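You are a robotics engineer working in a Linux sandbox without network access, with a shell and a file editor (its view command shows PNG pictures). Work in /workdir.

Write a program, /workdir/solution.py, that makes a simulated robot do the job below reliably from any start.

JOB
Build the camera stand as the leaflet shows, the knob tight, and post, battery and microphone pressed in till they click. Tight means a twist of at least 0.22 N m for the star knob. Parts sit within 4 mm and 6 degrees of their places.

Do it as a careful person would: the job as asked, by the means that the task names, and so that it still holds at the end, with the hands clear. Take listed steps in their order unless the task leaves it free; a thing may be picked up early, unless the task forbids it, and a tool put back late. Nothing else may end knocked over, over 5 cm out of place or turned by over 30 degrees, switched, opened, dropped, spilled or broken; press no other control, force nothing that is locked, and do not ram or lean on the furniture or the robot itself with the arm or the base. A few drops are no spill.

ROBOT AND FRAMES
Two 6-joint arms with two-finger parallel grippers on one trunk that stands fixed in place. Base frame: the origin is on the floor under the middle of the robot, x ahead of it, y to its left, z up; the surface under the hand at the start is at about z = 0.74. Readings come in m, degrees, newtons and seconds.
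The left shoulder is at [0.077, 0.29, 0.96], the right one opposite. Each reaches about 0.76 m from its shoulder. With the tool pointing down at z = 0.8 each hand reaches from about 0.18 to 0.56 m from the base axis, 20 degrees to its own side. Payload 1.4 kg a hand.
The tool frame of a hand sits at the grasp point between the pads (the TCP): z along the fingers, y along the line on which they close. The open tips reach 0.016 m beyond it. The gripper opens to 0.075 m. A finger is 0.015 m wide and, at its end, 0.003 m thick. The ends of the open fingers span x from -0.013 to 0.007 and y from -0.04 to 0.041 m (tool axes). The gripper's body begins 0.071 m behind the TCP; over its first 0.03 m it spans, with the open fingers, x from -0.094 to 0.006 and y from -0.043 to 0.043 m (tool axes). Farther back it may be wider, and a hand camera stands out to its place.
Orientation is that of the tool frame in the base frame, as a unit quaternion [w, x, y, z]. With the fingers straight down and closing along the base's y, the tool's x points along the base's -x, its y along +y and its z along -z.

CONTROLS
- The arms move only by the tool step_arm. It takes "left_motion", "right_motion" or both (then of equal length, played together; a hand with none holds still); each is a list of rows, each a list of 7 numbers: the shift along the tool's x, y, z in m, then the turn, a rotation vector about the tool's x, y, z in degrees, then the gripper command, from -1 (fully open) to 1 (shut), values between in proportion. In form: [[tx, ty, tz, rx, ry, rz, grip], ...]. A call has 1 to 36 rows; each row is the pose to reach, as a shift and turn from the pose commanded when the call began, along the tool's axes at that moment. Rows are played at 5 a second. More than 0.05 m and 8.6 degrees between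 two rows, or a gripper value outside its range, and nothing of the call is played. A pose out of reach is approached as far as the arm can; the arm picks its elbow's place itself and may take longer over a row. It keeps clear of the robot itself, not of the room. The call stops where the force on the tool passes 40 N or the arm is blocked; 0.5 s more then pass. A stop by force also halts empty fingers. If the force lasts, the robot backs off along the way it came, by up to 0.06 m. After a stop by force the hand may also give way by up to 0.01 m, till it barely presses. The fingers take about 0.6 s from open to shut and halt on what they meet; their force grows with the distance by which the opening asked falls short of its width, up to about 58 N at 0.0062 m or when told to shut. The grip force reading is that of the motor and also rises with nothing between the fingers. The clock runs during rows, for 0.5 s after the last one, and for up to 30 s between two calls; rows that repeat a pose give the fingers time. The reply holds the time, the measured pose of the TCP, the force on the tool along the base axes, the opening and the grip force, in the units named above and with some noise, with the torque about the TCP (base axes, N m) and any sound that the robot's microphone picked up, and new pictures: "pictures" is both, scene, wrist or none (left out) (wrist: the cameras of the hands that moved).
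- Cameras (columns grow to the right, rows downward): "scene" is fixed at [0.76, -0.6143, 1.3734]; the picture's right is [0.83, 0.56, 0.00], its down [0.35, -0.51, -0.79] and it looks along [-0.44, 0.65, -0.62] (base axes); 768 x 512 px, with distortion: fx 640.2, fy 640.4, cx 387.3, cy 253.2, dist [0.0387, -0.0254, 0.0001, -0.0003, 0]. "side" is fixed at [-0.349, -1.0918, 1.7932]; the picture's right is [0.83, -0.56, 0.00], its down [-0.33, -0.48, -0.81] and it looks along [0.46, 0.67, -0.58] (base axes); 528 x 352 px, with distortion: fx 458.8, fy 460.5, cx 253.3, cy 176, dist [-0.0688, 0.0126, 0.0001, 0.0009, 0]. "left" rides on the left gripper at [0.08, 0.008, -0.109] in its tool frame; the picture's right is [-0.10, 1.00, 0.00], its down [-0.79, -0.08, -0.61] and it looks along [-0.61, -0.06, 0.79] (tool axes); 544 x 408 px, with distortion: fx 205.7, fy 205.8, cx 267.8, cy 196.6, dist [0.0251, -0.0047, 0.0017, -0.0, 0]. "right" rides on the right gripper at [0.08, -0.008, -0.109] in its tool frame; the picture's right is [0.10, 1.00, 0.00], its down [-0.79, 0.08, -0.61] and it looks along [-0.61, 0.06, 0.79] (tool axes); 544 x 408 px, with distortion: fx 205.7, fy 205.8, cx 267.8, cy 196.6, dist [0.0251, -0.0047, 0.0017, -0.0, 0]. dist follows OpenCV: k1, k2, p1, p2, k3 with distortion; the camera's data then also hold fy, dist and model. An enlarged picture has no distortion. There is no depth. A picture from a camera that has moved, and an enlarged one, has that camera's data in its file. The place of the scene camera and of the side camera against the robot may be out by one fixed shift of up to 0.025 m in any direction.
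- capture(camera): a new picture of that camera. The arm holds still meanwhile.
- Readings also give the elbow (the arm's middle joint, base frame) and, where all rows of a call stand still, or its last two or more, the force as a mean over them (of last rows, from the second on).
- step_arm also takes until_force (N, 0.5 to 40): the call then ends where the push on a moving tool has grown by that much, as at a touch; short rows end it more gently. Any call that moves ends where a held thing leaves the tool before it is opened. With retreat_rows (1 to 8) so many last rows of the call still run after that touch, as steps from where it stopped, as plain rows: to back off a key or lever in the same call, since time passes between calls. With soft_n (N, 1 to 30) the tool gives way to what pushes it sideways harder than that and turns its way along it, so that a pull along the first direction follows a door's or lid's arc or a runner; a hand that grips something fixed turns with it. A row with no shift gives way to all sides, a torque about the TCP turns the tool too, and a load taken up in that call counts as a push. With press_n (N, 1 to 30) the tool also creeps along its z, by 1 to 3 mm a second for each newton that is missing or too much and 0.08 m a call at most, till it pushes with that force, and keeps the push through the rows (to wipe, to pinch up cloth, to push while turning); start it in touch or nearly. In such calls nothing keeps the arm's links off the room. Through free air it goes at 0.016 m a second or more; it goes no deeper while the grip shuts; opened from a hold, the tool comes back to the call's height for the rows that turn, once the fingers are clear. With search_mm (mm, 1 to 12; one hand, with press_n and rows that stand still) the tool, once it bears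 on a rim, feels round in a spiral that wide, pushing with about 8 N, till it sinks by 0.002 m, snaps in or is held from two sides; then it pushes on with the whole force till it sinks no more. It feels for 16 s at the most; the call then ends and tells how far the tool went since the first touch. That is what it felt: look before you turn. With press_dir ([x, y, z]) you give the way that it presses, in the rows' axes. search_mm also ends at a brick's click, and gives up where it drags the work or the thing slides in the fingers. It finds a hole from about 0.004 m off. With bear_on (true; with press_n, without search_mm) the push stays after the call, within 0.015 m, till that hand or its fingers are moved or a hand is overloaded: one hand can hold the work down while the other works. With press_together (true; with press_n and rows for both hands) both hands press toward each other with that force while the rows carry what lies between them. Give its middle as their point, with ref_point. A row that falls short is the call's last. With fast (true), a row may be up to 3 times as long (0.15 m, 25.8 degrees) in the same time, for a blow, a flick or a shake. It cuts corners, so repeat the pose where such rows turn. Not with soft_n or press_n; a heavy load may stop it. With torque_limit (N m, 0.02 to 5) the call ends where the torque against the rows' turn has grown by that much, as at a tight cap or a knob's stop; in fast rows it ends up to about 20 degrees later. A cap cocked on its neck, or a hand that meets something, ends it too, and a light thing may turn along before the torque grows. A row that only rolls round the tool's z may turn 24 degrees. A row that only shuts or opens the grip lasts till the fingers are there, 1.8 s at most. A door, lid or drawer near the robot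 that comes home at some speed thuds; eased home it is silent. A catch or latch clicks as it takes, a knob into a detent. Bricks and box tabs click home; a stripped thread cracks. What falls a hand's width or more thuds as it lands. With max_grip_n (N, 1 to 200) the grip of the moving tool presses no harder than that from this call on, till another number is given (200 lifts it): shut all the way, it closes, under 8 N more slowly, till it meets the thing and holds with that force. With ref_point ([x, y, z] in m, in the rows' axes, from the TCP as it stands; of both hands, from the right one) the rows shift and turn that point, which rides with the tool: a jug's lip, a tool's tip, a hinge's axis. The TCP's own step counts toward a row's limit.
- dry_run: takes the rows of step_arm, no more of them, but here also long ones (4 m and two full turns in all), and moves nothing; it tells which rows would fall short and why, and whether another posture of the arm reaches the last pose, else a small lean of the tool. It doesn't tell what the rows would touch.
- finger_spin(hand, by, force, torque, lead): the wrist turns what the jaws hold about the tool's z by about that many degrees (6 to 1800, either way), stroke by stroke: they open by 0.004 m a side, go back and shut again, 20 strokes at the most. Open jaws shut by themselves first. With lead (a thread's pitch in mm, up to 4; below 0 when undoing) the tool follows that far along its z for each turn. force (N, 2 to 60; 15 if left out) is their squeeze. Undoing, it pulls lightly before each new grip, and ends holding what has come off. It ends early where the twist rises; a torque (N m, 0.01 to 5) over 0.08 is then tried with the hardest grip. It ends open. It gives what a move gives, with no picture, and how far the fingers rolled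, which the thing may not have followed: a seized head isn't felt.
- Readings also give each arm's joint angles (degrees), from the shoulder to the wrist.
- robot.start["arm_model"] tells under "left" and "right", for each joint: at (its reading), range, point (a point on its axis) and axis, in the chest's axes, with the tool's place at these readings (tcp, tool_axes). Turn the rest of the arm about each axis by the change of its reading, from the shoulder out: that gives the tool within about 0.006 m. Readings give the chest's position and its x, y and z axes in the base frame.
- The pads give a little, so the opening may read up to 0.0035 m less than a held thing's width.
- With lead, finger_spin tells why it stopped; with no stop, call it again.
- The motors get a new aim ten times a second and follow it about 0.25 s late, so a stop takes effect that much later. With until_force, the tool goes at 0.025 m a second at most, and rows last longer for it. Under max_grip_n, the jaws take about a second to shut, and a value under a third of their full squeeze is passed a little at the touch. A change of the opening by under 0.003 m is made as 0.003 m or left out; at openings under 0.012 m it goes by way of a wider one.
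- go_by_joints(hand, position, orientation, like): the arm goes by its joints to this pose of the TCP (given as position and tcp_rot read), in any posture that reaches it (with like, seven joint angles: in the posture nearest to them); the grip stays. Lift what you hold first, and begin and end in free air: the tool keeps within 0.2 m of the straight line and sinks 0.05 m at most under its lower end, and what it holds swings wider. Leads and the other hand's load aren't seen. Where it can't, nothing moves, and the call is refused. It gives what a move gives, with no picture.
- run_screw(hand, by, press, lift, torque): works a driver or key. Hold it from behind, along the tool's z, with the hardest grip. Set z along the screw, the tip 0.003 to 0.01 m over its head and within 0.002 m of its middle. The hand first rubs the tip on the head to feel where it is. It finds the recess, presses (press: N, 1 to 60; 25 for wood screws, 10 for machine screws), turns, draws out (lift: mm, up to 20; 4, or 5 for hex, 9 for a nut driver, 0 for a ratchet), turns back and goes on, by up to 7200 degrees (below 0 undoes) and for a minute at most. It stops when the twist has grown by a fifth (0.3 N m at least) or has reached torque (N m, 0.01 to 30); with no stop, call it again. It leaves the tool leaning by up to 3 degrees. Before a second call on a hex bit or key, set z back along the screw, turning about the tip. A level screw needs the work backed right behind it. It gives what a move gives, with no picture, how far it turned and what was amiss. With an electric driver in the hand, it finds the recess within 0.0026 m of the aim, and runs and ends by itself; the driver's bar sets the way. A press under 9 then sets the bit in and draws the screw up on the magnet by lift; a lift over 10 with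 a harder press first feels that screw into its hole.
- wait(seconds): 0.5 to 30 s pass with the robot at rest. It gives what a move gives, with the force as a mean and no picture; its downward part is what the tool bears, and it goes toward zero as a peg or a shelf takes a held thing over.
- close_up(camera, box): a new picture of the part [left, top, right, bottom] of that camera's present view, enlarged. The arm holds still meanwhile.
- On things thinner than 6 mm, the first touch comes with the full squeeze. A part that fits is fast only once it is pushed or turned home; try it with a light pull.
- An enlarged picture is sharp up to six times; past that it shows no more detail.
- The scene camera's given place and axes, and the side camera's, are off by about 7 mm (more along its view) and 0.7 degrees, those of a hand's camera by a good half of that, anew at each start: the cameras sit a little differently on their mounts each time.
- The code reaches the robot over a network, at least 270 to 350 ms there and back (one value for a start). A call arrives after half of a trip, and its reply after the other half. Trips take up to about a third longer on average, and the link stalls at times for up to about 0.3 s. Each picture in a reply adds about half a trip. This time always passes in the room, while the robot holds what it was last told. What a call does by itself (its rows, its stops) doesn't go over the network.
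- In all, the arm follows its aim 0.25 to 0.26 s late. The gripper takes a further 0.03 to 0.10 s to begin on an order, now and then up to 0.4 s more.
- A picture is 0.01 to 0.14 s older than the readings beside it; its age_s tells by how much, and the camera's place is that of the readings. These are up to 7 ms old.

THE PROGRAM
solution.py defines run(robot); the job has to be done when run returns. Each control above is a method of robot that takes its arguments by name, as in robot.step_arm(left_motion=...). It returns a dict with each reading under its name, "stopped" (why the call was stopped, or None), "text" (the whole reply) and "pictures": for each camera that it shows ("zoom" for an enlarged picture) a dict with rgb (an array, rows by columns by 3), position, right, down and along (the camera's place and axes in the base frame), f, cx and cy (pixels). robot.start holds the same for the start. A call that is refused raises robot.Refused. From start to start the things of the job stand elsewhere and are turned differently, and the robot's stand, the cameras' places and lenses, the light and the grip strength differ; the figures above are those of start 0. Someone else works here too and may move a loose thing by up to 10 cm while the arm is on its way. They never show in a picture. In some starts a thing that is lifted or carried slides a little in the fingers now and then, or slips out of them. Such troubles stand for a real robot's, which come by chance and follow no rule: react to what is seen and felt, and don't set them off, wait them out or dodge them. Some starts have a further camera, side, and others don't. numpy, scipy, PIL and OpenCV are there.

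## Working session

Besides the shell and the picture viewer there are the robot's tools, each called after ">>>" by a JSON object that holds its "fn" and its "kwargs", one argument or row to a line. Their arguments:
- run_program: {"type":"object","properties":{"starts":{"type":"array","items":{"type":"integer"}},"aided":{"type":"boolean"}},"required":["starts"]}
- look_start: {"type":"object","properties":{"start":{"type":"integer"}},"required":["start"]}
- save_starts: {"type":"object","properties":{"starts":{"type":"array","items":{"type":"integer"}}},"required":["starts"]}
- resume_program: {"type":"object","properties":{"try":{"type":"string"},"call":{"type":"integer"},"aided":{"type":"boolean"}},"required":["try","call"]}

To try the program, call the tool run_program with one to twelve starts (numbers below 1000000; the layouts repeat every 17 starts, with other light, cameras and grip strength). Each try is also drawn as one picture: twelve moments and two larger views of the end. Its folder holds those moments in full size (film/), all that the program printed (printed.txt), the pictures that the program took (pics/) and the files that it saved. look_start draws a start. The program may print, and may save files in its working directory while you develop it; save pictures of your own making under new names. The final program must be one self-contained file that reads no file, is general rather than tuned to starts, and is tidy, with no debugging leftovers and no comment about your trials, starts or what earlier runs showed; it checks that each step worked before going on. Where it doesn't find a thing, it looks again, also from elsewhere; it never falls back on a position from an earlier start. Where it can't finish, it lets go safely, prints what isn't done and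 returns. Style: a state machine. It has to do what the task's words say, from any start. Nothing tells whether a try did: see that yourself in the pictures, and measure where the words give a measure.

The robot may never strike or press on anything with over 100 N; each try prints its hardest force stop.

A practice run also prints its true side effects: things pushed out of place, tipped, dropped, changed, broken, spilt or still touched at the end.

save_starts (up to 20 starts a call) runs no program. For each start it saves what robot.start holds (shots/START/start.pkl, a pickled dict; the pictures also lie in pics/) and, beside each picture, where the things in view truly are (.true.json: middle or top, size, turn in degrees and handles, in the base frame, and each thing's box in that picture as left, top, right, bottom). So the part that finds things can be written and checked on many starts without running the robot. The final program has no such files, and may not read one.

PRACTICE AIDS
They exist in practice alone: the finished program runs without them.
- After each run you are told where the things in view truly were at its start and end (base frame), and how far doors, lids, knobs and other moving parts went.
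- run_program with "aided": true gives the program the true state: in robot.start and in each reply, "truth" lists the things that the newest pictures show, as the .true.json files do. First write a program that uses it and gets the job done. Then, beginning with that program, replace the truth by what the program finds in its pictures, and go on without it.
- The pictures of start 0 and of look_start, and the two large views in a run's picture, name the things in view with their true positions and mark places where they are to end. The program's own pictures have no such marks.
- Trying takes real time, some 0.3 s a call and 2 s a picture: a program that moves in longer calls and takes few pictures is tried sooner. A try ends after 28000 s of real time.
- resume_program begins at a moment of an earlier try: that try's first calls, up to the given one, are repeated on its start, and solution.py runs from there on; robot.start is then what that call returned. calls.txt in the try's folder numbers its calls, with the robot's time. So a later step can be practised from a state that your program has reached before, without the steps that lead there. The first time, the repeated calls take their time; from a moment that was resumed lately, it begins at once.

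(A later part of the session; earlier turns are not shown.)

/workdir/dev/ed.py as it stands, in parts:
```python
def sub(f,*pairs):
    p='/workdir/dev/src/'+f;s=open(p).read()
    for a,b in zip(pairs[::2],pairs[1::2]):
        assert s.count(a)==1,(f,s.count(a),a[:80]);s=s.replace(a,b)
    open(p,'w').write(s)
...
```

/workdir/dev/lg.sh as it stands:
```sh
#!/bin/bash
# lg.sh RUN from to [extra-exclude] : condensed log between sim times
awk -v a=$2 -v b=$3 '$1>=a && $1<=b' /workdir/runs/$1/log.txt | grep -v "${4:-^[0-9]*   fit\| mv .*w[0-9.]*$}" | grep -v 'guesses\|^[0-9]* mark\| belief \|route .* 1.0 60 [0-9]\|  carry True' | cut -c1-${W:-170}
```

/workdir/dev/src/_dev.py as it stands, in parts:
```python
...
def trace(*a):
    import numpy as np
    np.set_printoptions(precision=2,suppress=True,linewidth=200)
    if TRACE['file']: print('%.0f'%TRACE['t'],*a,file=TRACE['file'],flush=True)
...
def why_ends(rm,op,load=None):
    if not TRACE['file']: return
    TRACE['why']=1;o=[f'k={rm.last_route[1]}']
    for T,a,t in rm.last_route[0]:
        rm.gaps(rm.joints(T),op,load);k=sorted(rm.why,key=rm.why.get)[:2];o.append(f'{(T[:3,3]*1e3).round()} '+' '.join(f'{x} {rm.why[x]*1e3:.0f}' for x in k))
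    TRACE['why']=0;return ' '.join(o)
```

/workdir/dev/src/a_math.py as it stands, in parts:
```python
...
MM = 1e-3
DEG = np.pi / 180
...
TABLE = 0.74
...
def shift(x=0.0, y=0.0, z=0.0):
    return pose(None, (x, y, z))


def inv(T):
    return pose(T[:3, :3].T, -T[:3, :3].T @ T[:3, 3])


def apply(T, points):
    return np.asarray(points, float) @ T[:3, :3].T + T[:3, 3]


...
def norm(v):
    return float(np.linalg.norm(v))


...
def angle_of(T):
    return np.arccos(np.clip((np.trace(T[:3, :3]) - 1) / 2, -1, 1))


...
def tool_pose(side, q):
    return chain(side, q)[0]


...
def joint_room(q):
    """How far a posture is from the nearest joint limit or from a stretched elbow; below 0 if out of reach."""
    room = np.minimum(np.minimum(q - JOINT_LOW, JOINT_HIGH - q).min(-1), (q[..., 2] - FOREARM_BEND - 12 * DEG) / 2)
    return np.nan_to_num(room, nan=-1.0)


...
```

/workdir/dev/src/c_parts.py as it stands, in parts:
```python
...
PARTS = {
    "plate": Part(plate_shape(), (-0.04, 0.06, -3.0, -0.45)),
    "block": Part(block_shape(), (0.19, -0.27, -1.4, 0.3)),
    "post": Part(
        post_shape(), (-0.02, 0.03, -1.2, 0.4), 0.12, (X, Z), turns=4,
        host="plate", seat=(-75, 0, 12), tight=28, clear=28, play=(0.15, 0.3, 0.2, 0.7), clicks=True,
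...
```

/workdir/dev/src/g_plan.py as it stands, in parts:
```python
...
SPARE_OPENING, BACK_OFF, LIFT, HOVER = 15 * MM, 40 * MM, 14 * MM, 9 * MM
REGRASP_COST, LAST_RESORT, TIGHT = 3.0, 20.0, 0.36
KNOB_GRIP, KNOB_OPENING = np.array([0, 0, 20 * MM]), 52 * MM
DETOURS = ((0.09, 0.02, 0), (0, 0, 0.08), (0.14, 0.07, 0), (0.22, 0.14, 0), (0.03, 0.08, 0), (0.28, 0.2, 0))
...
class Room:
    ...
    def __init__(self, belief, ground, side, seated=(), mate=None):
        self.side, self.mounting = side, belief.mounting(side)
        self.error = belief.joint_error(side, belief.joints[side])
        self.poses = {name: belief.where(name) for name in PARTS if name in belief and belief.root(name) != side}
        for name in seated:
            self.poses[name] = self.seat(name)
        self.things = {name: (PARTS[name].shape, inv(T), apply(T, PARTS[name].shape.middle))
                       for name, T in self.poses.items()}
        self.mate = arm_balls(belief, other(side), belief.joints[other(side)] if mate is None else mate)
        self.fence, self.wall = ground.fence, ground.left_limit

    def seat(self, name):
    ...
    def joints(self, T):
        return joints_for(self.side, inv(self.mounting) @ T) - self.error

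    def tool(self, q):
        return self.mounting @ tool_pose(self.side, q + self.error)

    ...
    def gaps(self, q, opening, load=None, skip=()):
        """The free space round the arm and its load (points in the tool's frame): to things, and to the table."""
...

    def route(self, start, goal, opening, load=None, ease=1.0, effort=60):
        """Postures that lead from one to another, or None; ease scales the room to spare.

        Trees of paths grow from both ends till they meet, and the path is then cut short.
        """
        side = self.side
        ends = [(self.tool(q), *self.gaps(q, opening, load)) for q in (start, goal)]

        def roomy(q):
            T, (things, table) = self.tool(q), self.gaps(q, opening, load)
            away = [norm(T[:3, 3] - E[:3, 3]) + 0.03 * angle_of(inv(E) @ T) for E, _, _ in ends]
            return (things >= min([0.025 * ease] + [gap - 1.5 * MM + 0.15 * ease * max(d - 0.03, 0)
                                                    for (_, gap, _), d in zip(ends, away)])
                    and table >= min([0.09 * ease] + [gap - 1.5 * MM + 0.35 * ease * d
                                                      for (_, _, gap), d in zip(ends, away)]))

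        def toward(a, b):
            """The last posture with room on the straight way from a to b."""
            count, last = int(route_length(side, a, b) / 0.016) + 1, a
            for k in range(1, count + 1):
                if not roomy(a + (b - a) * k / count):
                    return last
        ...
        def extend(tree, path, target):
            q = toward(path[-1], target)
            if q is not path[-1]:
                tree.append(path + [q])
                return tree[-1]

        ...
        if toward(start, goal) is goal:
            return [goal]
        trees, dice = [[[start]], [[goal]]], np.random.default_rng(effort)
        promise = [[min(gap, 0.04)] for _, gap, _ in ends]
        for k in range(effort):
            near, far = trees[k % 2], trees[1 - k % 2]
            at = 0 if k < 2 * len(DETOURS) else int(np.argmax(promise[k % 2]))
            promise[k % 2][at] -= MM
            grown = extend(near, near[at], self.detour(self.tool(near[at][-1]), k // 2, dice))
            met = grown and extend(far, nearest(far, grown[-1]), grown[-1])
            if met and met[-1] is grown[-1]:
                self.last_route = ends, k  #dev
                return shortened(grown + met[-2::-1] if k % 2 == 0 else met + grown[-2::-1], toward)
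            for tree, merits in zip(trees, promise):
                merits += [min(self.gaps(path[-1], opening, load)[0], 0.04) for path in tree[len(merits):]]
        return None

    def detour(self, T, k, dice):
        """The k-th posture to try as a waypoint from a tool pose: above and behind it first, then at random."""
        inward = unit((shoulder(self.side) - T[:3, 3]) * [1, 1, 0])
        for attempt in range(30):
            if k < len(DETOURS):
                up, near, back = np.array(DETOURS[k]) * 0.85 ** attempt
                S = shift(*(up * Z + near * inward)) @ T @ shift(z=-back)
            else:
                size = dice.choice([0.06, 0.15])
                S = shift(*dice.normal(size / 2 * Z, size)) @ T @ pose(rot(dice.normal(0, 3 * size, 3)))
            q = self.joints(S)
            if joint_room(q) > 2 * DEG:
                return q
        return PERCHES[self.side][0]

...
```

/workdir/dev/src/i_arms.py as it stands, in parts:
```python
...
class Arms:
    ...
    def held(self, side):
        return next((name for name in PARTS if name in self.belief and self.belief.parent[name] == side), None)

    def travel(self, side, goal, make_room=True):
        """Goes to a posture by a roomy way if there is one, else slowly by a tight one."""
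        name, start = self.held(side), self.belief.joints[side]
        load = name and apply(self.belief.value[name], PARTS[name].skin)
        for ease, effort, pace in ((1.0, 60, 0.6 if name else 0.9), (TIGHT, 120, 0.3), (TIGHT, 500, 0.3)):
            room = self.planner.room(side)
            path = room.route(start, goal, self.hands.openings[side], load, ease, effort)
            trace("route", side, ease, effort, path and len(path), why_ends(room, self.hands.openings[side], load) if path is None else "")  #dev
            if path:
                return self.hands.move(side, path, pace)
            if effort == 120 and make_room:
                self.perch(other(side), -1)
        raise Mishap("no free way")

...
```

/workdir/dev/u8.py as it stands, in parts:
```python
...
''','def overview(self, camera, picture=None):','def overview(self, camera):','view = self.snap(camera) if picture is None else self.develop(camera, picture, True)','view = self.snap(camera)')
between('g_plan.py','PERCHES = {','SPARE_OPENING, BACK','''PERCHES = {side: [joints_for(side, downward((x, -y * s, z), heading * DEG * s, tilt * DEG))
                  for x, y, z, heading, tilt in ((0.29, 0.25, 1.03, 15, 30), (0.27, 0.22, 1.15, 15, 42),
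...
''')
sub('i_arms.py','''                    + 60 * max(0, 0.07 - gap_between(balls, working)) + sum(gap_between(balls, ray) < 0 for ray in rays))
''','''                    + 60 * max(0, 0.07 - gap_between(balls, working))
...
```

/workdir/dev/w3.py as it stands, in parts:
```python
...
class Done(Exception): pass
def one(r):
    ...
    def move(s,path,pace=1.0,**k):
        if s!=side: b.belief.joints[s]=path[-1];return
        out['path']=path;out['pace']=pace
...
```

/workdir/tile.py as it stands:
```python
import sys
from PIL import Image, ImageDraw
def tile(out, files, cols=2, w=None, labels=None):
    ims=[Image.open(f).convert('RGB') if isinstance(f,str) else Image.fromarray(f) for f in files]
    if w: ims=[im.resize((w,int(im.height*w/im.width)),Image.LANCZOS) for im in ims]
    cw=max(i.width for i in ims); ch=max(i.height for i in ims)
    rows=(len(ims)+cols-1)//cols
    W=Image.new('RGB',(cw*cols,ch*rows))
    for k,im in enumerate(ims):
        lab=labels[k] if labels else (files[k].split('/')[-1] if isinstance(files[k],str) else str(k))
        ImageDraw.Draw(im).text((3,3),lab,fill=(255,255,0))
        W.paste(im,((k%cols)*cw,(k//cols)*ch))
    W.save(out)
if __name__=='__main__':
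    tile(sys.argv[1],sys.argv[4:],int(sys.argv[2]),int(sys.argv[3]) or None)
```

```bash
cd /workdir/dev; cp -r src src_bak5; cat ed.py; cat > /tmp/e.py <<'E'
from ed import *
sub('g_plan.py','''        self.fence, self.wall = ground.fence, ground.left_limit
''','''        self.fence, self.wall, self.edge = ground.fence, ground.left_limit, ground.near_edge
''')
sub('g_plan.py','''    def route(self, start, goal, opening, load=None, ease=1.0, effort=60):
        """Postures that lead from one to another, or None; ease scales the room to spare.

        Trees of paths grow from both ends till they meet, and the path is then cut short.
        """
        side = self.side
        ends = [(self.tool(q), *self.gaps(q, opening, load)) for q in (start, goal)]

        def roomy(q):
            T, (things, table) = self.tool(q), self.gaps(q, opening, load)
            away = [norm(T[:3, 3] - E[:3, 3]) + 0.03 * angle_of(inv(E) @ T) for E, _, _ in ends]
            return (things >= min([0.025 * ease] + [gap - 1.5 * MM + 0.15 * ease * max(d - 0.03, 0)
                                                    for (_, gap, _), d in zip(ends, away)])
''','''    def route(self, start, goal, opening, load=None, ease=1.0, effort=60, inland=False):
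        """Postures that lead from one to another, or None; ease scales the room to spare.

        Trees of paths grow from both ends till they meet, and the path is then cut short.
        Inland, the load stays well over the table, or no nearer to its edge than at the ends.
        """
        side = self.side
        ends = [(self.tool(q), *self.gaps(q, opening, load)) for q in (start, goal)]
        middle = load.mean(0) if inland else np.zeros(3)
        brink = min([self.edge + INLAND] + [apply(E, middle)[0] - 0.015 for E, _, _ in ends]) if inland else -np.inf

        def roomy(q):
            T, (things, table) = self.tool(q), self.gaps(q, opening, load)
            away = [norm(T[:3, 3] - E[:3, 3]) + 0.03 * angle_of(inv(E) @ T) for E, _, _ in ends]
            return (apply(T, middle)[0] > brink
                    and things >= min([0.025 * ease] + [gap - 1.5 * MM + 0.15 * ease * max(d - 0.03, 0)
                                                        for (_, gap, _), d in zip(ends, away)])
''')
sub('g_plan.py','''            grown = extend(near, near[at], self.detour(self.tool(near[at][-1]), k // 2, dice))
''','''            grown = extend(near, near[at], self.detour(self.tool(near[at][-1]), k // 2, dice, middle, brink))
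''')
sub('g_plan.py','''    def detour(self, T, k, dice):''','''    def detour(self, T, k, dice, middle, brink):''')
sub('g_plan.py','''            q = self.joints(S)
            if joint_room(q) > 2 * DEG:
                return q
''','''            q = self.joints(shift(max(brink + 0.025 - apply(S, middle)[0], 0)) @ S)
            if joint_room(q) > 2 * DEG:
                return q
''')
sub('g_plan.py','''REGRASP_COST, LAST_RESORT, TIGHT = 3.0, 20.0, 0.36
''','''REGRASP_COST, LAST_RESORT, TIGHT, INLAND = 3.0, 20.0, 0.36, 0.08
''')
sub('i_arms.py','''        """Goes to a posture by a roomy way if there is one, else slowly by a tight one."""
        name, start = self.held(side), self.belief.joints[side]
        load = name and apply(self.belief.value[name], PARTS[name].skin)
        for ease, effort, pace in ((1.0, 60, 0.6 if name else 0.9), (TIGHT, 120, 0.3), (TIGHT, 500, 0.3)):
            room = self.planner.room(side)
            path = room.route(start, goal, self.hands.openings[side], load, ease, effort)
            trace("route", side, ease, effort, path and len(path), why_ends(room, self.hands.openings[side], load) if path is None else "")  #dev
            if path:
                return self.hands.move(side, path, pace)
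            if effort == 120 and make_room:
''','''        """Goes to a posture by a roomy way, else slowly by a tight one. A load stays over the table if it can."""
        name, start = self.held(side), self.belief.joints[side]
        load = name and apply(self.belief.value[name], PARTS[name].skin)
        ways = [(1.0, 60, 0.6, True), (0.7, 100, 0.45, True), (1.0, 60, 0.6, False)] if name else [(1.0, 60, 0.9, False)]
        for ease, effort, pace, inland in ways + [(TIGHT, 120, 0.3, False), (TIGHT, 500, 0.3, False)]:
            room = self.planner.room(side)
            path = room.route(start, goal, self.hands.openings[side], load, ease, effort, inland)
            trace("route", side, ease, effort, path and len(path), inland, why_ends(room, self.hands.openings[side], load) if path is None else "")  #dev
            if path:
                return self.hands.move(side, path, pace)
            if effort == 120 and make_room:
''')
E
PYTHONPATH=. python3 /tmp/e.py; time python3 w3.py
```

```text
def sub(f,*pairs):
    p='/workdir/dev/src/'+f;s=open(p).read()
    for a,b in zip(pairs[::2],pairs[1::2]):
        assert s.count(a)==1,(f,s.count(a),a[:80]);s=s.replace(a,b)
    open(p,'w').write(s)
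def between(f,a,b,new):
    p='/workdir/dev/src/'+f;s=open(p).read();assert s.count(a)==1,(f,s.count(a),a);i=s.index(a);j=s.index(b,i) if b else len(s)
    open(p,'w').write(s[:i]+new+s[j:])
none []
('025_start58', 443, 'microphone') [0.17 0.2  0.75 0.03 0.07 0.35 0.6  5.   2.9  0.26]
('024_start33', 465, 'microphone') [0.1  0.09 1.15 0.07 0.07 0.54 0.6  5.   1.55 0.27]
('025_start51', 378, 'microphone') [0.06 0.08 0.73 0.05 0.06 0.26 0.6  4.   0.85 0.18]
('025_start52', 160, 'arm') [0.06 0.09 0.44 0.05 0.06 0.22 0.6  2.   0.68 0.18]
('024_start35', 181, 'arm') [0.05 0.08 0.44 0.05 0.06 0.22 0.6  2.   0.75 0.18]
('025_start66', 410, 'microphone') [0.04 0.05 0.86 0.08 0.08 0.37 0.6  4.   0.85 0.27]
('024_start35', 464, 'microphone') [0.04 0.04 0.2  0.04 0.04 0.19 0.6  1.   0.03 0.1 ]
('025_start53', 402, 'microphone') [0.04 0.03 0.71 0.07 0.07 0.38 0.45 3.   1.29 0.18]
('024_start41', 457, 'microphone') [0.04 0.03 1.2  0.07 0.07 0.58 0.45 3.   2.41 0.31]
('024_start42', 211, 'arm') [0.03 0.03 0.54 0.06 0.06 0.3  0.6  3.   0.58 0.19]
('025_start65', 161, 'arm') [0.03 0.03 0.5  0.07 0.07 0.22 0.45 5.   1.41 0.19]
('025_start60', 362, 'camera') [0.03 0.03 0.35 0.06 0.06 0.24 0.6  3.   0.43 0.16]
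('025_start63', 430, 'microphone') [0.03 0.04 0.74 0.07 0.07 0.32 0.6  4.   0.75 0.25]
('024_start36', 428, 'battery') [0.03 0.02 0.47 0.06 0.06 0.26 0.6  2.   0.31 0.2 ]
mean risk by length 0.0052 by time 0.0061  len 0.420 slow 0.03 cpu 0.4 max 2.9  mean h 0.160
post 24 0.0 0.14
lamp 36 0.0003 0.137
spacer 30 0.0002 0.162
arm 31 0.0111 0.159
knob 25 0.0021 0.16
camera 35 0.0055 0.185
battery 25 0.004 0.184
microphone 43 0.0139 0.158
real	0m48.275s
user	1m33.467s
sys	0m0.138s
```

```bash
cd /workdir/dev; cat > /tmp/e.py <<'E'
from ed import *
sub('g_plan.py','''        Inland, the load stays well over the table, or no nearer to its edge than at the ends.
''','''        Inland, the load stays low and well over the table, or no nearer to its edge than at the ends.
''')
sub('g_plan.py','''            return (apply(T, middle)[0] > brink
''','''            return (apply(T, middle)[0] > brink and (not inland or apply(T, middle)[2] < TABLE + 0.3)
''')
E
PYTHONPATH=. python3 /tmp/e.py; time python3 w3.py
```

```text
none []
('025_start58', 443, 'microphone') [0.17 0.2  0.75 0.03 0.07 0.35 0.6  5.   2.98 0.26]
('024_start37', 392, 'microphone') [0.11 0.12 0.74 0.04 0.04 0.28 0.6  3.   0.84 0.17]
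('024_start36', 203, 'arm') [0.06 0.06 0.41 0.05 0.06 0.28 0.6  2.   0.75 0.18]
('025_start52', 160, 'arm') [0.06 0.09 0.44 0.05 0.06 0.22 0.6  2.   0.56 0.18]
('025_start51', 378, 'microphone') [0.06 0.08 0.73 0.05 0.06 0.26 0.6  4.   0.82 0.18]
('024_start35', 181, 'arm') [0.05 0.08 0.44 0.05 0.06 0.22 0.6  2.   0.78 0.18]
('024_start35', 464, 'microphone') [0.04 0.04 0.2  0.04 0.04 0.19 0.6  1.   0.03 0.1 ]
('025_start60', 362, 'camera') [0.03 0.03 0.35 0.06 0.06 0.24 0.6  3.   0.46 0.16]
('024_start36', 428, 'battery') [0.03 0.02 0.47 0.06 0.06 0.26 0.6  2.   0.25 0.2 ]
('024_start31', 136, 'arm') [0.03 0.03 0.42 0.07 0.07 0.23 0.6  3.   0.49 0.18]
('024_start41', 457, 'microphone') [0.03 0.02 0.82 0.07 0.07 0.28 0.45 5.   2.08 0.21]
('025_start60', 371, 'camera') [0.02 0.02 0.39 0.07 0.07 0.22 0.6  3.   0.31 0.17]
('025_start62', 378, 'camera') [0.02 0.02 0.91 0.08 0.08 0.28 0.6  4.   0.98 0.22]
('025_start59', 479, 'camera') [0.02 0.04 0.49 0.06 0.06 0.19 0.6  3.   0.65 0.14]
mean risk by length 0.0046 by time 0.0055  len 0.401 slow 0.06 cpu 0.4 max 3.0  mean h 0.154
post 24 0.0 0.14
lamp 36 0.0002 0.132
spacer 30 0.0002 0.161
arm 31 0.0107 0.158
knob 25 0.0012 0.155
camera 35 0.0055 0.179
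battery 25 0.0032 0.18
microphone 43 0.0115 0.139
real	0m51.385s
user	1m39.233s
sys	0m0.213s
```

```bash
cd /workdir; echo 58; W=190 dev/lg.sh 025_start58 700 790 'xxx' | grep -v ' mv .*w[0-9.]*$' | head -70
```

```text
58
700 == check_knob knob call 308
702   fit 127 right arm OK  s0.69 n451 seen0.74 sur0.7 tint0.98 c0.00 [-0.5 -0.5 -0.8] [-0.2 -0.  -0.3] 
702   fit 127 right knob OK  s0.80 n106 seen0.96 sur0.3 tint0.97 c0.00 [0.1 0.  0.1] [-0.1  0.1 -0.3] 
702   fit 127 right lamp OK  s0.63 n225 seen0.39 sur0.8 tint1.00 c0.00 [0.5 0.4 0.1] [-0.1 -0.1 -0.3] 
702   fit 128 scene arm OK  s0.72 n288 seen0.45 sur1.1 tint0.99 c0.00 [ 0.2  0.4 -0.3] [-0.1  0.  -0.2] 
702   fit 128 scene knob OK  s0.75 n118 seen0.83 sur0.4 tint0.99 c0.00 [-0.1 -0.   0.1] [-0.1  0.  -0.1] 
702   fit 128 scene lamp OK  s0.58 n237 seen0.41 sur0.8 tint0.88 c0.00 [-0.  -0.  -0.2] [-0.2 -0.1  0. ] 
702 knob height -0.5309767518027857
702 == next_step knob call 311
702   fit 129 scene plate OK  s0.59 n664 seen0.79 sur0.8 tint0.94 c0.00 [-0.2  0.1  0.2] [0. 0. 0.] 
702   fit 129 scene block OK  s0.66 n111 seen0.35 sur0.6 tint1.00 c0.00 [0.  0.1 0.2] [-0. -0.  0.] 
702 == look_ahead camera call 312
702 == choose camera call 312
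702 plan camera 0 False ('right', 2.22, 0.056, [0.0, 3.0, 62.0], 'skew', -20, 'tilt', 15, None)
702 == approach camera call 312
713   fit 130 right plate OK  s0.73 n266 seen0.33 sur0.7 tint1.00 c0.00 [1.5 0.3 0.2] [-0.  -0.1 -0.1] 
713   fit 131 right camera OK  s0.63 n451 seen1.00 sur0.8 tint0.97 c0.00 [-0.4 -0.1  0.2] [ 0.1  0.1 -0. ] 
713   fit 132 scene camera OK  s0.62 n350 seen0.82 sur1.0 tint1.00 c0.00 [-0.2 -0.8  0.6] [-0.  0. -0.] 
718   fit 133 right camera OK  s0.65 n434 seen1.00 sur1.0 tint0.94 c0.00 [ 0.6  0.2 -0.1] [ 0.1 -0.1 -0.1] 
723   fit 134 right camera OK  s0.64 n388 seen1.00 sur1.9 tint0.93 c0.00 [ 0.1 -1.1 -0.4] [ 0.1  0.  -0.2] 
723 pick miss [-0.97 -0.15 -0.85] [ 0.21  0.08 -0.11]
723 == grasp camera call 321
725 grasped 0.059 0.056
727 !! MISHAP the fingers did not close on the camera as planned
727 == recover camera call 323
731 == next_step camera call 325
731   fit 135 scene plate OK  s0.51 n337 seen0.40 sur1.1 tint0.99 c0.00 [-0.1  0.1  0.2] [-0. -0. -0.] 
731   fit 135 scene block OK  s0.56 n265 seen0.84 sur0.5 tint1.00 c0.00 [-0.1 -0.   0.2] [-0.  0.  0.] 
731 == look_ahead camera call 326
731 == choose camera call 326
731 plan camera 0 False ('right', 2.21, 0.056, [0.0, 3.0, 62.0], 'skew', -20, 'tilt', 15, None)
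731 == approach camera call 326
736   fit 136 right plate OK  s0.72 n267 seen0.33 sur0.4 tint1.00 c0.00 [-0.3  0.3  0.4] [ 0.   0.1 -0. ] 
736   fit 137 right camera OK  s0.72 n400 seen1.00 sur1.7 tint1.00 c0.00 [ 1.6 -2.7  0.6] [  0.3   0.1 -11.1] 
736   fit 138 scene camera OK  s0.60 n385 seen0.86 sur1.4 tint1.00 c0.00 [-0.3 -1.4  0.4] [-0.1 -0.  -0.1] 
741   fit 139 right camera OK  s0.68 n435 seen1.00 sur0.4 tint0.96 c0.00 [0.2 0.1 0. ] [ 0.1 -0.1 -0.1] 
747   fit 140 right camera OK  s0.63 n388 seen1.00 sur1.7 tint0.99 c0.00 [ 0.3 -0.8 -0.3] [ 0.  -0.  -0.3] 
747 pick miss [-0.29  0.38 -0.79] [-0.14 -0.01 -0.23]
747 == grasp camera call 335
749 grasped 0.0587 0.056
751 !! MISHAP the fingers did not close on the camera as planned
751 == recover camera call 337
755 == next_step camera call 339
755   fit 141 scene plate OK  s0.52 n344 seen0.41 sur0.9 tint0.98 c0.00 [-0.1  0.2  0.2] [-0. -0. -0.] 
755   fit 141 scene block OK  s0.56 n265 seen0.84 sur0.2 tint1.00 c0.00 [-0.   0.   0.1] [-0.  0.  0.] 
755 == look_ahead camera call 340
755 == choose camera call 340
755 plan camera 0 False ('right', 4.01, 0.056, [0.0, 3.0, 62.0], 'skew', -10, 'tilt', 15, None)
755 == approach camera call 340
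760   fit 142 right plate OK  s0.72 n269 seen0.34 sur0.4 tint1.00 c0.00 [0.1 0.1 0.1] [-0.   0.  -0.1] 
760   fit 143 right camera OK  s0.71 n400 seen1.00 sur1.8 tint1.00 c0.00 [ 0.3 -3.4  0.3] [  0.1   0.2 -11.4] 
760   fit 144 scene camera OK  s0.60 n380 seen0.84 sur1.0 tint1.00 c0.00 [-0.1 -1.   0.3] [-0.1 -0.1 -0.1] 
766   fit 145 right camera OK  s0.70 n400 seen1.00 sur0.3 tint0.99 c0.00 [ 0.3 -0.   0.3] [ 0.1 -0.1 -0. ] 
771   fit 146 right camera OK  s0.66 n397 seen1.00 sur1.7 tint0.99 c0.00 [ 0.2 -1.1 -0.1] [-0.  -0.1 -0.1] 
771 pick miss [-1.77 -0.73 -1.84] [ 0.14 -0.15 -0.09]
776   fit 147 right camera OK  s0.64 n399 seen1.00 sur1.2 tint0.99 c0.00 [-0.3  0.2 -0. ] [ 0.1  0.  -0. ] 
776 pick miss [-0.09  0.74  1.1 ] [-0.28  0.13  0.11]
776 == grasp camera call 351
779 grasped 0.0576 0.056
781 == carry camera call 353
781   fit 148 right camera OK  s0.62 n374 seen0.94 sur1.8 tint0.99 c0.00 [-0.   0.3  0.4] [0.6 0.4 5.5] 
781   fit 149 scene camera OK  s0.60 n134 seen0.30 sur1.2 tint1.00 c0.00 [-0.2 -0.8 -0.1] [-0.2 -0.   0. ] 
781 plan camera 0 False ('right', 0.67, 0.056, [0.0, 3.0, 61.0], 'skew', 0, 'tilt', 15, None)
790   fit 150 right plate OK  s0.71 n348 seen0.46 sur0.4 tint1.00 c0.00 [-0.6 -0.   0.2] [ 0.   0.1 -0.1] 
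790   fit 150 right block OK  s0.68 n318 seen1.00 sur0.5 tint0.90 c0.00 [ 0.1 -0.2 -0.5] [-0.  0. -0.] 
790 == align camera call 357
790   fit 151 right camera OK  s0.59 n373 seen0.93 sur0.2 tint0.91 c0.00 [-0.  0.  0.] [0. 0. 0.] 
790   fit 151 right arm OK  s0.77 n308 seen0.49 sur1.4 tint0.96 c0.00 [ 0.4 -0.5  0.1] [ 0.1 -0.2 -0. ] 
790   fit 152 scene camera OK  s0.70 n153 seen0.33 sur1.8 tint0.99 c0.00 [ 0.6 -0.3 -0.7] [0.1 0.2 0.1] 
790   fit 152 scene arm OK  s0.71 n288 seen0.45 sur0.6 tint0.99 c0.00 [-0.1  0.2 -0. ] [ 0.  0. -0.] 
```

```bash
cd /workdir; echo 63; W=190 dev/lg.sh 025_start63 0 1100 | grep 'plan \|grasped\|miss\|mv' | head -70; echo 64;  W=190 dev/lg.sh 025_start64 50 200 | head -60
```

```text
63
29 plan lamp 1 False ('right', 11.36, 0.018, [141.0, -20.0, 19.0], 'skew', 0, 'tilt', 30, [0.39, -0.23])
29 plan spacer 2 False ('left', 1.67, 0.028, [-6.0, 0.0, 25.0], 'skew', 0, 'tilt', 38, None)
29 plan arm 3 False ('right', 1.88, 0.03, [5.0, 0.0, 21.0], 'skew', 0, 'tilt', 30, None)
29 plan knob 4 False ('right', 0.77, 0.0385, [-4.0, 0.0, 27.0], 'skew', 0, 'tilt', 23, None)
29 plan camera 5 False ('right', 1.06, 0.046, [2.0, -0.0, 63.0], 'skew', 0, 'tilt', 22, None)
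29 plan battery 6 False ('right', 1.51, 0.042, [0.0, 5.0, 29.0], 'skew', 0, 'tilt', 23, None)
29 plan microphone 7 False ('left', 6.22, 0.016, [8.0, 0.0, 38.0], 'skew', 0, 'tilt', 12, [0.34, 0.09])
29 plan post 0 False ('left', 0.83, 0.016, [-4.0, 0.0, 126.0], 'skew', 0, 'tilt', 30, None)
53 pick miss [ 0.12 -1.56  0.72] [ 0.14  0.04 -0.02]
56 grasped 0.0157 0.016
58 plan post 0 False ('left', 0.59, 0.016, [-4.0, 0.0, 125.0], 'skew', 0, 'tilt', 29, None)
98     mv l 18 [486.1 -32.9 877.6] lead [-0.1  -0.04  0.14  0.56 -0.14 -0.23] F [-2.3  2.1 -1.2] w15.5 heard: snap
103 plan lamp 0 False ('right', 11.37, 0.018, [141.0, -20.0, 19.0], 'skew', 0, 'tilt', 30, [0.39, -0.23])
125 pick miss [-0.67 -1.9   0.2 ] [ 0.08  0.05 -0.05]
127 grasped 0.0179 0.018000000000000002
129 plan lamp 0 False ('right', 7.09, 0.018, [141.0, -19.0, 18.0], 'skew', 0, 'tilt', 30, [0.39, -0.23])
147 plan lamp 0 False ('left', 2.95, 0.03, [-7.0, 0.0, 20.0], 'skew', 0, 'tilt', 45, None)
168 pick miss [ 0.53  0.89 -1.55] [-0.08  0.21  0.23]
170 grasped 0.0294 0.03
172 plan lamp 0 False ('left', 1.57, 0.03, [-10.0, -0.0, 21.0], 'skew', 0, 'tilt', 44, None)
219 plan spacer 0 False ('left', 1.67, 0.028, [-6.0, 0.0, 25.0], 'skew', 0, 'tilt', 38, None)
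241 pick miss [-0.79  0.05  0.16] [-0.07  0.13 -0.17]
243 grasped 0.0273 0.028
245 plan spacer 0 False ('left', 1.02, 0.028, [-5.0, -0.0, 25.0], 'skew', 0, 'tilt', 37, None)
283 plan arm 0 False ('right', 2.06, 0.03, [6.0, 0.0, 25.0], 'skew', 0, 'tilt', 30, None)
305 pick miss [1.19 1.55 0.59] [-0.21  0.2   0.02]
307 grasped 0.0295 0.03
309 plan arm 0 False ('right', 1.14, 0.03, [6.0, 0.0, 24.0], 'skew', 0, 'tilt', 30, None)
347 plan knob 0 False ('right', 0.82, 0.0385, [-4.0, 0.0, 27.0], 'skew', 0, 'tilt', 23, None)
365 pick miss [-1.31  0.7  -0.26] [0.   0.03 0.07]
367 grasped 0.0379 0.0385
369 plan knob 0 False ('right', 0.68, 0.0385, [-3.0, -0.0, 28.0], 'skew', 0, 'tilt', 23, None)
732 plan camera 0 False ('right', 1.09, 0.046, [2.0, -0.0, 63.0], 'skew', 0, 'tilt', 22, None)
751 pick miss [ 0.76 -0.65 -0.12] [ 0.22 -0.05  0.29]
754 grasped 0.0456 0.046
756 plan camera 0 False ('right', 0.7, 0.046, [1.0, -0.0, 63.0], 'skew', 0, 'tilt', 23, None)
810 plan battery 0 False ('right', 1.5, 0.042, [0.0, 5.0, 29.0], 'skew', 0, 'tilt', 23, None)
831 pick miss [-2.89  1.43  0.49] [-0.22 -0.44 -0.26]
835 pick miss [-0.75  1.46  0.73] [-0.27  0.09 -0.23]
838 grasped 0.0407 0.042
840 plan battery 0 False ('right', 0.77, 0.042, [-0.0, 3.0, 28.0], 'skew', 0, 'tilt', 23, None)
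873     mv r 18 [ 479.8 -145.2  986.2] lead [-0.15  0.59 -0.43  0.85  0.   -0.03] F [5.4 3.2 3.8] w40.7 heard: snap
878 plan microphone 0 False ('left', 6.18, 0.016, [8.0, 0.0, 38.0], 'skew', 0, 'tilt', 12, [0.32, 0.05])
899 pick miss [-1.16  0.92 -0.45] [-0.39 -0.39  0.19]
901 grasped 0.0148 0.016
903 plan microphone 0 False ('left', 5.57, 0.016, [8.0, 0.0, 38.0], 'skew', 0, 'tilt', 12, [0.34, 0.09])
922 plan microphone 0 False ('right', 2.39, 0.016, [8.0, -0.0, 48.0], 'skew', 0, 'tilt', 41, None)
944 pick miss [-1.98  0.13 -0.4 ] [-0.   -0.17 -0.24]
949 pick miss [-0.79 -0.52 -0.16] [-0.28  0.07 -0.04]
951 grasped 0.0146 0.016
953 plan microphone 0 False ('right', 1.51, 0.016, [9.0, -0.0, 48.0], 'skew', 0, 'tilt', 41, None)
998     mv r 18 [ 529.9 -203.   799.7] lead [-0.04  0.58 -0.31  0.36  1.15 -0.05] F [ 1.2 -0.2  1.3] w14.6 heard: snap
64
71   shifted microphone microphone
76 pick miss [ 4.02 -5.81 -7.23] [0.74 0.76 0.01]
82 pick miss [-1.2  -1.5  -1.22] [ 0.02 -0.05  0.22]
82 == grasp microphone call 48
84 grasped 0.0132 0.016
86 == carry microphone call 50
86 plan microphone 7 True ('right', 7.08, 0.016, [15.0, 9.0, 50.0], 'skew', 0, 'tilt', 30, [0.4, -0.2])
95 == set_down microphone call 54
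100     mv r 19 [ 372.8 -240.   766.1] lead [-0.07  0.37 -0.06  0.18 -0.21 -0.02] F [0. 0. 1.] w0.0 stopped in row 11 (right hand): the held thing left the tool; the commanded pose is now th
121 verdicts microphone 0.69 [True] up [ 1.   -0.    0.08]
121 == next_step microphone call 89
121 == look_ahead post call 90
121 == choose post call 90
121 plan post 0 False ('left', 0.8, 0.016, [-0.0, -4.0, 126.0], 'skew', 0, 'tilt', 30, None)
140 == approach post call 91
155 pick miss [4.42 3.2  2.97] [-0.32  0.76 -0.21]
159   shifted post block
159 pick miss [3.06 0.78 1.35] [-0.01  0.3   0.29]
164 pick miss [3.54 0.51 2.11] [-0.11  0.54  0.05]
164 !! MISHAP the hand does not get to the post
164 == recover post call 105
168 == next_step post call 107
168 == look_ahead post call 108
168 == choose post call 108
168 plan post 0 False ('left', 1.76, 0.016, [-0.0, -4.0, 125.0], 'skew', 0, 'tilt', 45, None)
168 == approach post call 108
182 pick miss [ 2.08 -0.11  0.21] [-0.07  0.29  0.25]
186 pick miss [ 1.09  0.07 -0.05] [-0.05  0.17  0.06]
186 == grasp post call 119
188 grasped 0.0156 0.016
191 == carry post call 121
191 plan post 0 False ('left', 1.26, 0.016, [-0.0, -5.0, 124.0], 'skew', 0, 'tilt', 43, None)
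196 == align post call 125
196 misplaced [-1.32 -4.32 34.14] [-0.91  0.21  0.32] sigma [0.23 0.21 0.24] [True, True] [True, True]
```

```bash
cd /workdir; ls runs/025_start63/film; ls runs/025_start63/pics | head -5; ls runs/025_start63/pics | wc -l; python3 - <<'E'
import glob,cv2,numpy as np
fs=sorted(glob.glob('/workdir/runs/025_start63/film/*'))
print([f.split('/')[-1] for f in fs]);print(cv2.imread(fs[0]).shape)
E
python3 tile.py view/v.png 4 500 $(ls runs/025_start63/film/*.png | head -12)
```

```text
00_0s.png
01_29s.png
02_75s.png
03_111s.png
04_178s.png
05_246s.png
06_369s.png
07_515s.png
08_644s.png
09_734s.png
10_880s.png
11_1013s.png
000_left.json
000_left.png
000_right.json
000_right.png
000_scene.json
416
['00_0s.png', '01_29s.png', '02_75s.png', '03_111s.png', '04_178s.png', '05_246s.png', '06_369s.png', '07_515s.png', '08_644s.png', '09_734s.png', '10_880s.png', '11_1013s.png']
(400, 640, 3)
```

View /workdir/view/v.png

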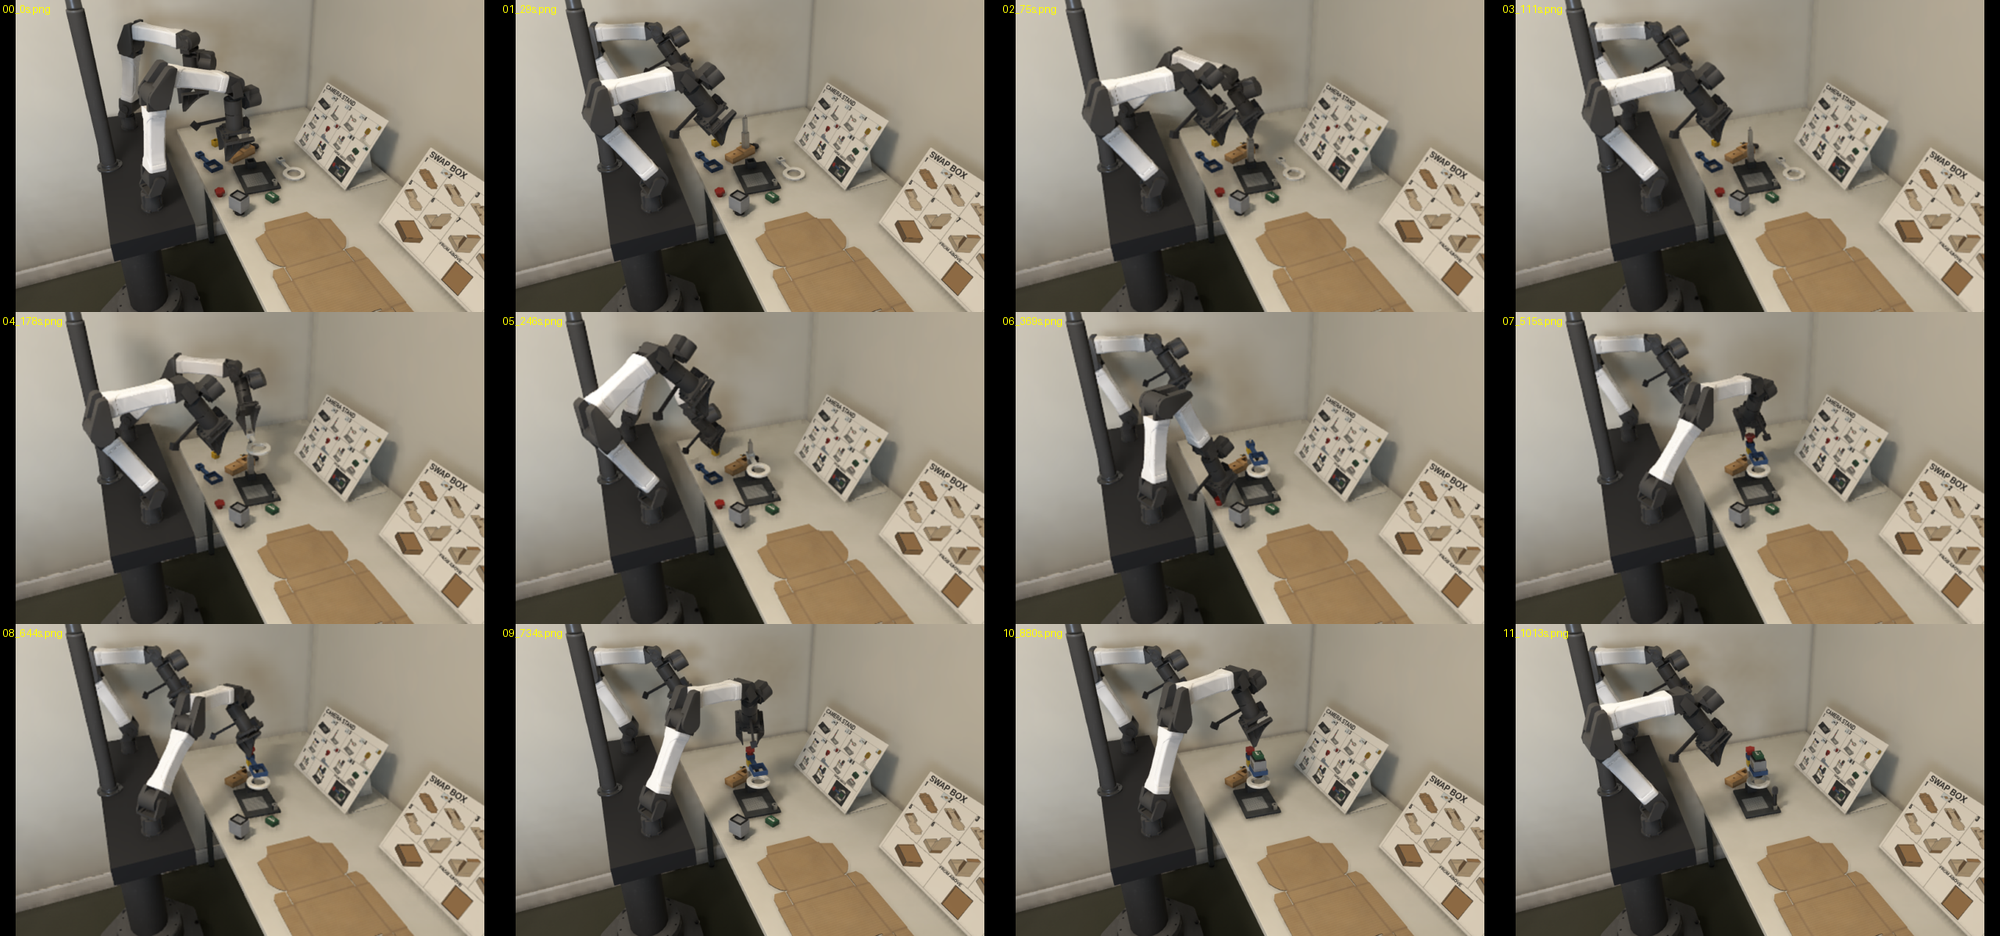

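```bash
cd /workdir; python3 - <<'E'
import glob,cv2,numpy as np
fs=sorted(glob.glob('/workdir/runs/025_start63/film/*'))
g=[cv2.imread(f,0)[285:395,310:480].astype(np.float32) for f in fs]
for f,a in zip(fs,g): print(f.split('/')[-1],np.round(cv2.phaseCorrelate(g[0],a)[0],2), np.abs(a-g[0]).mean().round(2))
E
```

```text
00_0s.png [-0.  0.] 0.0
01_29s.png [ 0.01 -0.  ] 0.83
02_75s.png [ 0.01 -0.07] 2.35
03_111s.png [ 0.01 -0.06] 2.31
04_178s.png [ 0.32 -0.03] 3.45
05_246s.png [ 0.32 -0.04] 3.3
06_369s.png [ 0.32 -0.03] 3.83
07_515s.png [ 0.32 -0.02] 3.7
08_644s.png [ 0.31 -0.02] 3.68
09_734s.png [0.29 0.01] 3.42
10_880s.png [ 0.29 -0.01] 3.36
11_1013s.png [ 0.28 -0.  ] 3.28
```

```bash
cd /workdir; W=190 dev/lg.sh 025_start63 103 178 'xxx' | grep -v ' mv .*w[0-9.]*$' | head -60; python3 - <<'E'
import sys,os
os.chdir('/workdir/dev');exec(open('base.py').read())
M=pickle.load(open('/workdir/runs/025_start63/moves.pkl','rb'))
for m in M:
    if 103<m[0]<180: print(round(m[0]),m[1],(tool_pose(m[1],m[3])[:3,3]*1e3).round(),tool_pose(m[1],m[3])[:3,2].round(2),m[5],m[8])
E
```

```text
103   fit 49 left post OK  s0.59 n329 seen0.84 sur1.3 tint0.94 c0.00 [-1.6 -0.5  1.2] [ 0.   0.2 -1.2] 
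103   fit 49 left plate OK  s0.80 n394 seen0.52 sur1.2 tint0.82 c0.00 [ 1.2  1.1 -0.1] [ 0.2 -0.   0. ] 
103   fit 50 scene post OK  s0.68 n324 seen0.84 sur1.2 tint0.95 c0.00 [-0.1 -0.  -0.8] [ 0.   0.1 -0.1] 
103   fit 50 scene plate OK  s0.70 n274 seen0.34 sur0.4 tint0.94 c0.00 [-0.  -0.   0.1] [-0. -0. -0.] 
103 == check_seat post call 64
103 seated post [-0.08 -0.03  0.85] [-0.02  0.02 -0.4 ]
103 == next_step post call 64
103   fit 51 scene plate OK  s0.57 n699 seen0.87 sur0.5 tint0.82 c0.00 [-0.   0.1  0. ] [-0.  0. -0.] 
103   fit 51 scene block OK  s0.59 n256 seen0.82 sur0.9 tint1.00 c0.00 [-0.2  0.   0.2] [-0.  0. -0.] 
103 == look_ahead lamp call 65
103 == choose lamp call 65
103 plan lamp 0 False ('right', 11.37, 0.018, [141.0, -20.0, 19.0], 'skew', 0, 'tilt', 30, [0.39, -0.23])
110 == approach lamp call 66
115   fit 52 right plate BAD s0.80 n181 seen0.28 sur0.5 tint0.34 c0.00 [ 0.2  0.1 -1.2] [-0.1 -0.  -0.1] 
115   fit 53 right lamp OK  s0.55 n542 seen0.97 sur0.5 tint0.81 c0.00 [ 0.2 -0.2 -0.7] [-0.  -0.2  0. ] 
115   fit 54 scene lamp OK  s0.61 n254 seen0.45 sur1.0 tint0.92 c0.00 [ 0.1 -0.4  0.1] [ 0.  -0.   0.1] 
120   fit 55 right lamp OK  s0.51 n530 seen0.95 sur0.5 tint0.78 c0.00 [0.2 0.  0.1] [-0.  -0.2  0. ] 
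125   fit 56 right lamp OK  s0.45 n442 seen0.80 sur1.9 tint0.66 c0.00 [-0.   1.7 -0. ] [ 0.  -0.1  0.1] 
125 pick miss [-0.67 -1.9   0.2 ] [ 0.08  0.05 -0.05]
125 == grasp lamp call 75
127 grasped 0.0179 0.018000000000000002
129 == carry lamp call 77
129   fit 57 right lamp OK  s0.55 n415 seen0.75 sur1.3 tint0.72 c0.00 [-2.   0.3  0.6] [0.2 0.2 2.2] 
129   fit 58 scene lamp OK  s0.56 n210 seen0.37 sur1.1 tint0.86 c0.00 [-0.8  0.  -0.1] [-0.3  0.4 -0.2] 
129 plan lamp 0 False ('right', 7.09, 0.018, [141.0, -19.0, 18.0], 'skew', 0, 'tilt', 30, [0.39, -0.23])
135   fit 59 right plate OK  s0.55 n174 seen0.22 sur0.6 tint0.64 c0.00 [-0.1 -0.5 -1.9] [-0.1  0.1 -0. ] 
135 == set_down lamp call 81
135   fit 60 right lamp OK  s0.51 n271 seen0.49 sur0.9 tint0.83 c0.00 [ 0.1 -0.  -0. ] [ 0.2 -0.1  0.2] 
135   fit 61 scene lamp OK  s0.57 n229 seen0.40 sur2.4 tint0.94 c0.00 [-1.5 -2.5  0.3] [-0.2 -0.2  0.2] 
147   fit 62 right lamp OK  s0.58 n332 seen0.59 sur0.9 tint0.89 c0.00 [ 0.6 -0.2  0.8] [ 0.1 -0.7 -1. ] 
147   fit 63 scene lamp OK  s0.54 n341 seen0.60 sur0.9 tint0.93 c0.00 [ 0.2 -0.1  0.3] [0.1 0.1 0.6] 
147 == next_step lamp call 89
147   fit 64 scene plate OK  s0.69 n102 seen0.13 sur0.5 tint1.00 c0.00 [-0.2 -0.1  0.1] [-0. -0. -0.] 
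147 == look_ahead lamp call 90
147 == choose lamp call 90
147 plan lamp 0 False ('left', 2.95, 0.03, [-7.0, 0.0, 20.0], 'skew', 0, 'tilt', 45, None)
152 == approach lamp call 91
158   fit 65 left plate OK  s0.65 n352 seen0.49 sur1.4 tint0.97 c0.00 [-2.8 -0.7 -0.1] [-0.2  0.3 -0. ] 
158   fit 66 left lamp OK  s0.44 n444 seen0.94 sur1.0 tint0.59 c0.00 [ 0.7  0.4 -0.2] [ 0.1 -0.   0.2] 
158   fit 67 scene lamp OK  s0.55 n419 seen0.73 sur0.5 tint0.98 c0.00 [-0.  -0.1 -0. ] [-0.   0.1  0. ] 
163   shifted lamp lamp
163   fit 68 left lamp OK  s0.60 n345 seen0.87 sur2.2 tint0.64 c0.00 [-0.5  1.8  1.3] [-0.5 -0.1  0.5] 
168   fit 69 left lamp OK  s0.66 n273 seen0.85 sur1.4 tint0.46 c0.00 [ 0.5 -1.3  1. ] [-0.3  0.   0. ] 
168 pick miss [ 0.53  0.89 -1.55] [-0.08  0.21  0.23]
168 == grasp lamp call 100
170 grasped 0.0294 0.03
172 == carry lamp call 102
172   fit 70 left lamp OK  s0.72 n186 seen0.62 sur0.6 tint0.38 c0.00 [-0.2 -0.9 -0.2] [-0.3  0.4 -0.5] 
172   fit 71 scene lamp OK  s0.56 n424 seen0.74 sur2.2 tint0.96 c0.00 [ 1.4 -1.6 -0.6] [ 0.1 -0.  -0.2] 
172 plan lamp 0 False ('left', 1.57, 0.03, [-10.0, -0.0, 21.0], 'skew', 0, 'tilt', 44, None)
178   fit 72 left plate OK  s0.85 n301 seen0.40 sur0.4 tint1.00 c0.00 [ 0.5 -0.  -0.2] [ 0.1 -0.1 -0. ] 
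178 == align lamp call 106
178   fit 73 left lamp OK  s0.75 n182 seen0.61 sur0.9 tint0.51 c0.00 [-0.1  0.3  0.1] [-0.  -0.  -0.1] 
178   fit 73 left post OK  s0.58 n106 seen0.32 sur1.4 tint1.00 c0.00 [ 0.5  0.  -0.6] [-0.2  0.2 -0.2] 
178   fit 74 scene lamp OK  s0.45 n511 seen0.91 sur0.5 tint0.96 c0.00 [0.2 0.4 0.2] [-0.  -0.   0.1] 
178   fit 74 scene post OK  s0.73 n184 seen0.47 sur0.7 tint0.96 c0.00 [-0.1  0.   0.2] [-0.   0.   0.2] 
178 misplaced [-1.25 -0.1  89.92] [0.22 0.4  0.22] sigma [0.32 0.11 0.14] [True, True] [True, True]
103 left [437. -38. 965.] [ 0.51 -0.08 -0.85] 10 release
110 left [ 290.  251. 1033.] [ 0.48 -0.13 -0.87] 13 choose
112 right [ 290. -249. 1031.] [ 0.49  0.13 -0.86] 2 approach
115 right [ 590. -173.  795.] [ 0.45 -0.17 -0.87] 15 approach
120 right [ 603. -176.  778.] [ 0.45 -0.17 -0.87] 6 approach
125 right [ 616. -182.  756.] [ 0.46 -0.17 -0.87] 18 approach
127 right [ 617. -182.  756.] [ 0.46 -0.17 -0.87] 2 grasp
129 right [ 616. -182.  769.] [ 0.45 -0.17 -0.88] 6 grasp
135 right [ 444. -365.  767.] [ 0.48  0.04 -0.88] 17 carry
142 right [ 449. -366.  755.] [ 0.48  0.03 -0.88] 19 set_down
143 right [ 449. -366.  755.] [ 0.48  0.03 -0.88] 2 set_down
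144 right [ 450. -366.  755.] [ 0.48  0.04 -0.88] 2 set_down
147 right [ 423. -368.  798.] [ 0.48  0.03 -0.88] 7 set_down
152 right [ 290. -251. 1029.] [ 0.48  0.13 -0.87] 12 choose
154 left [ 288.  252. 1033.] [ 0.48 -0.13 -0.87] 2 approach
158 left [ 370. -202.  811.] [ 0.36 -0.64 -0.68] 19 approach
163 left [ 377. -226.  793.] [ 0.36 -0.65 -0.67] 7 approach
168 left [ 385. -239.  776.] [ 0.36 -0.65 -0.67] 18 approach
170 left [ 386. -239.  775.] [ 0.36 -0.65 -0.67] 2 grasp
172 left [ 385. -236.  786.] [ 0.36 -0.64 -0.68] 6 grasp
178 left [489. -27. 970.] [-0.01 -0.72 -0.69] 17 carry
```

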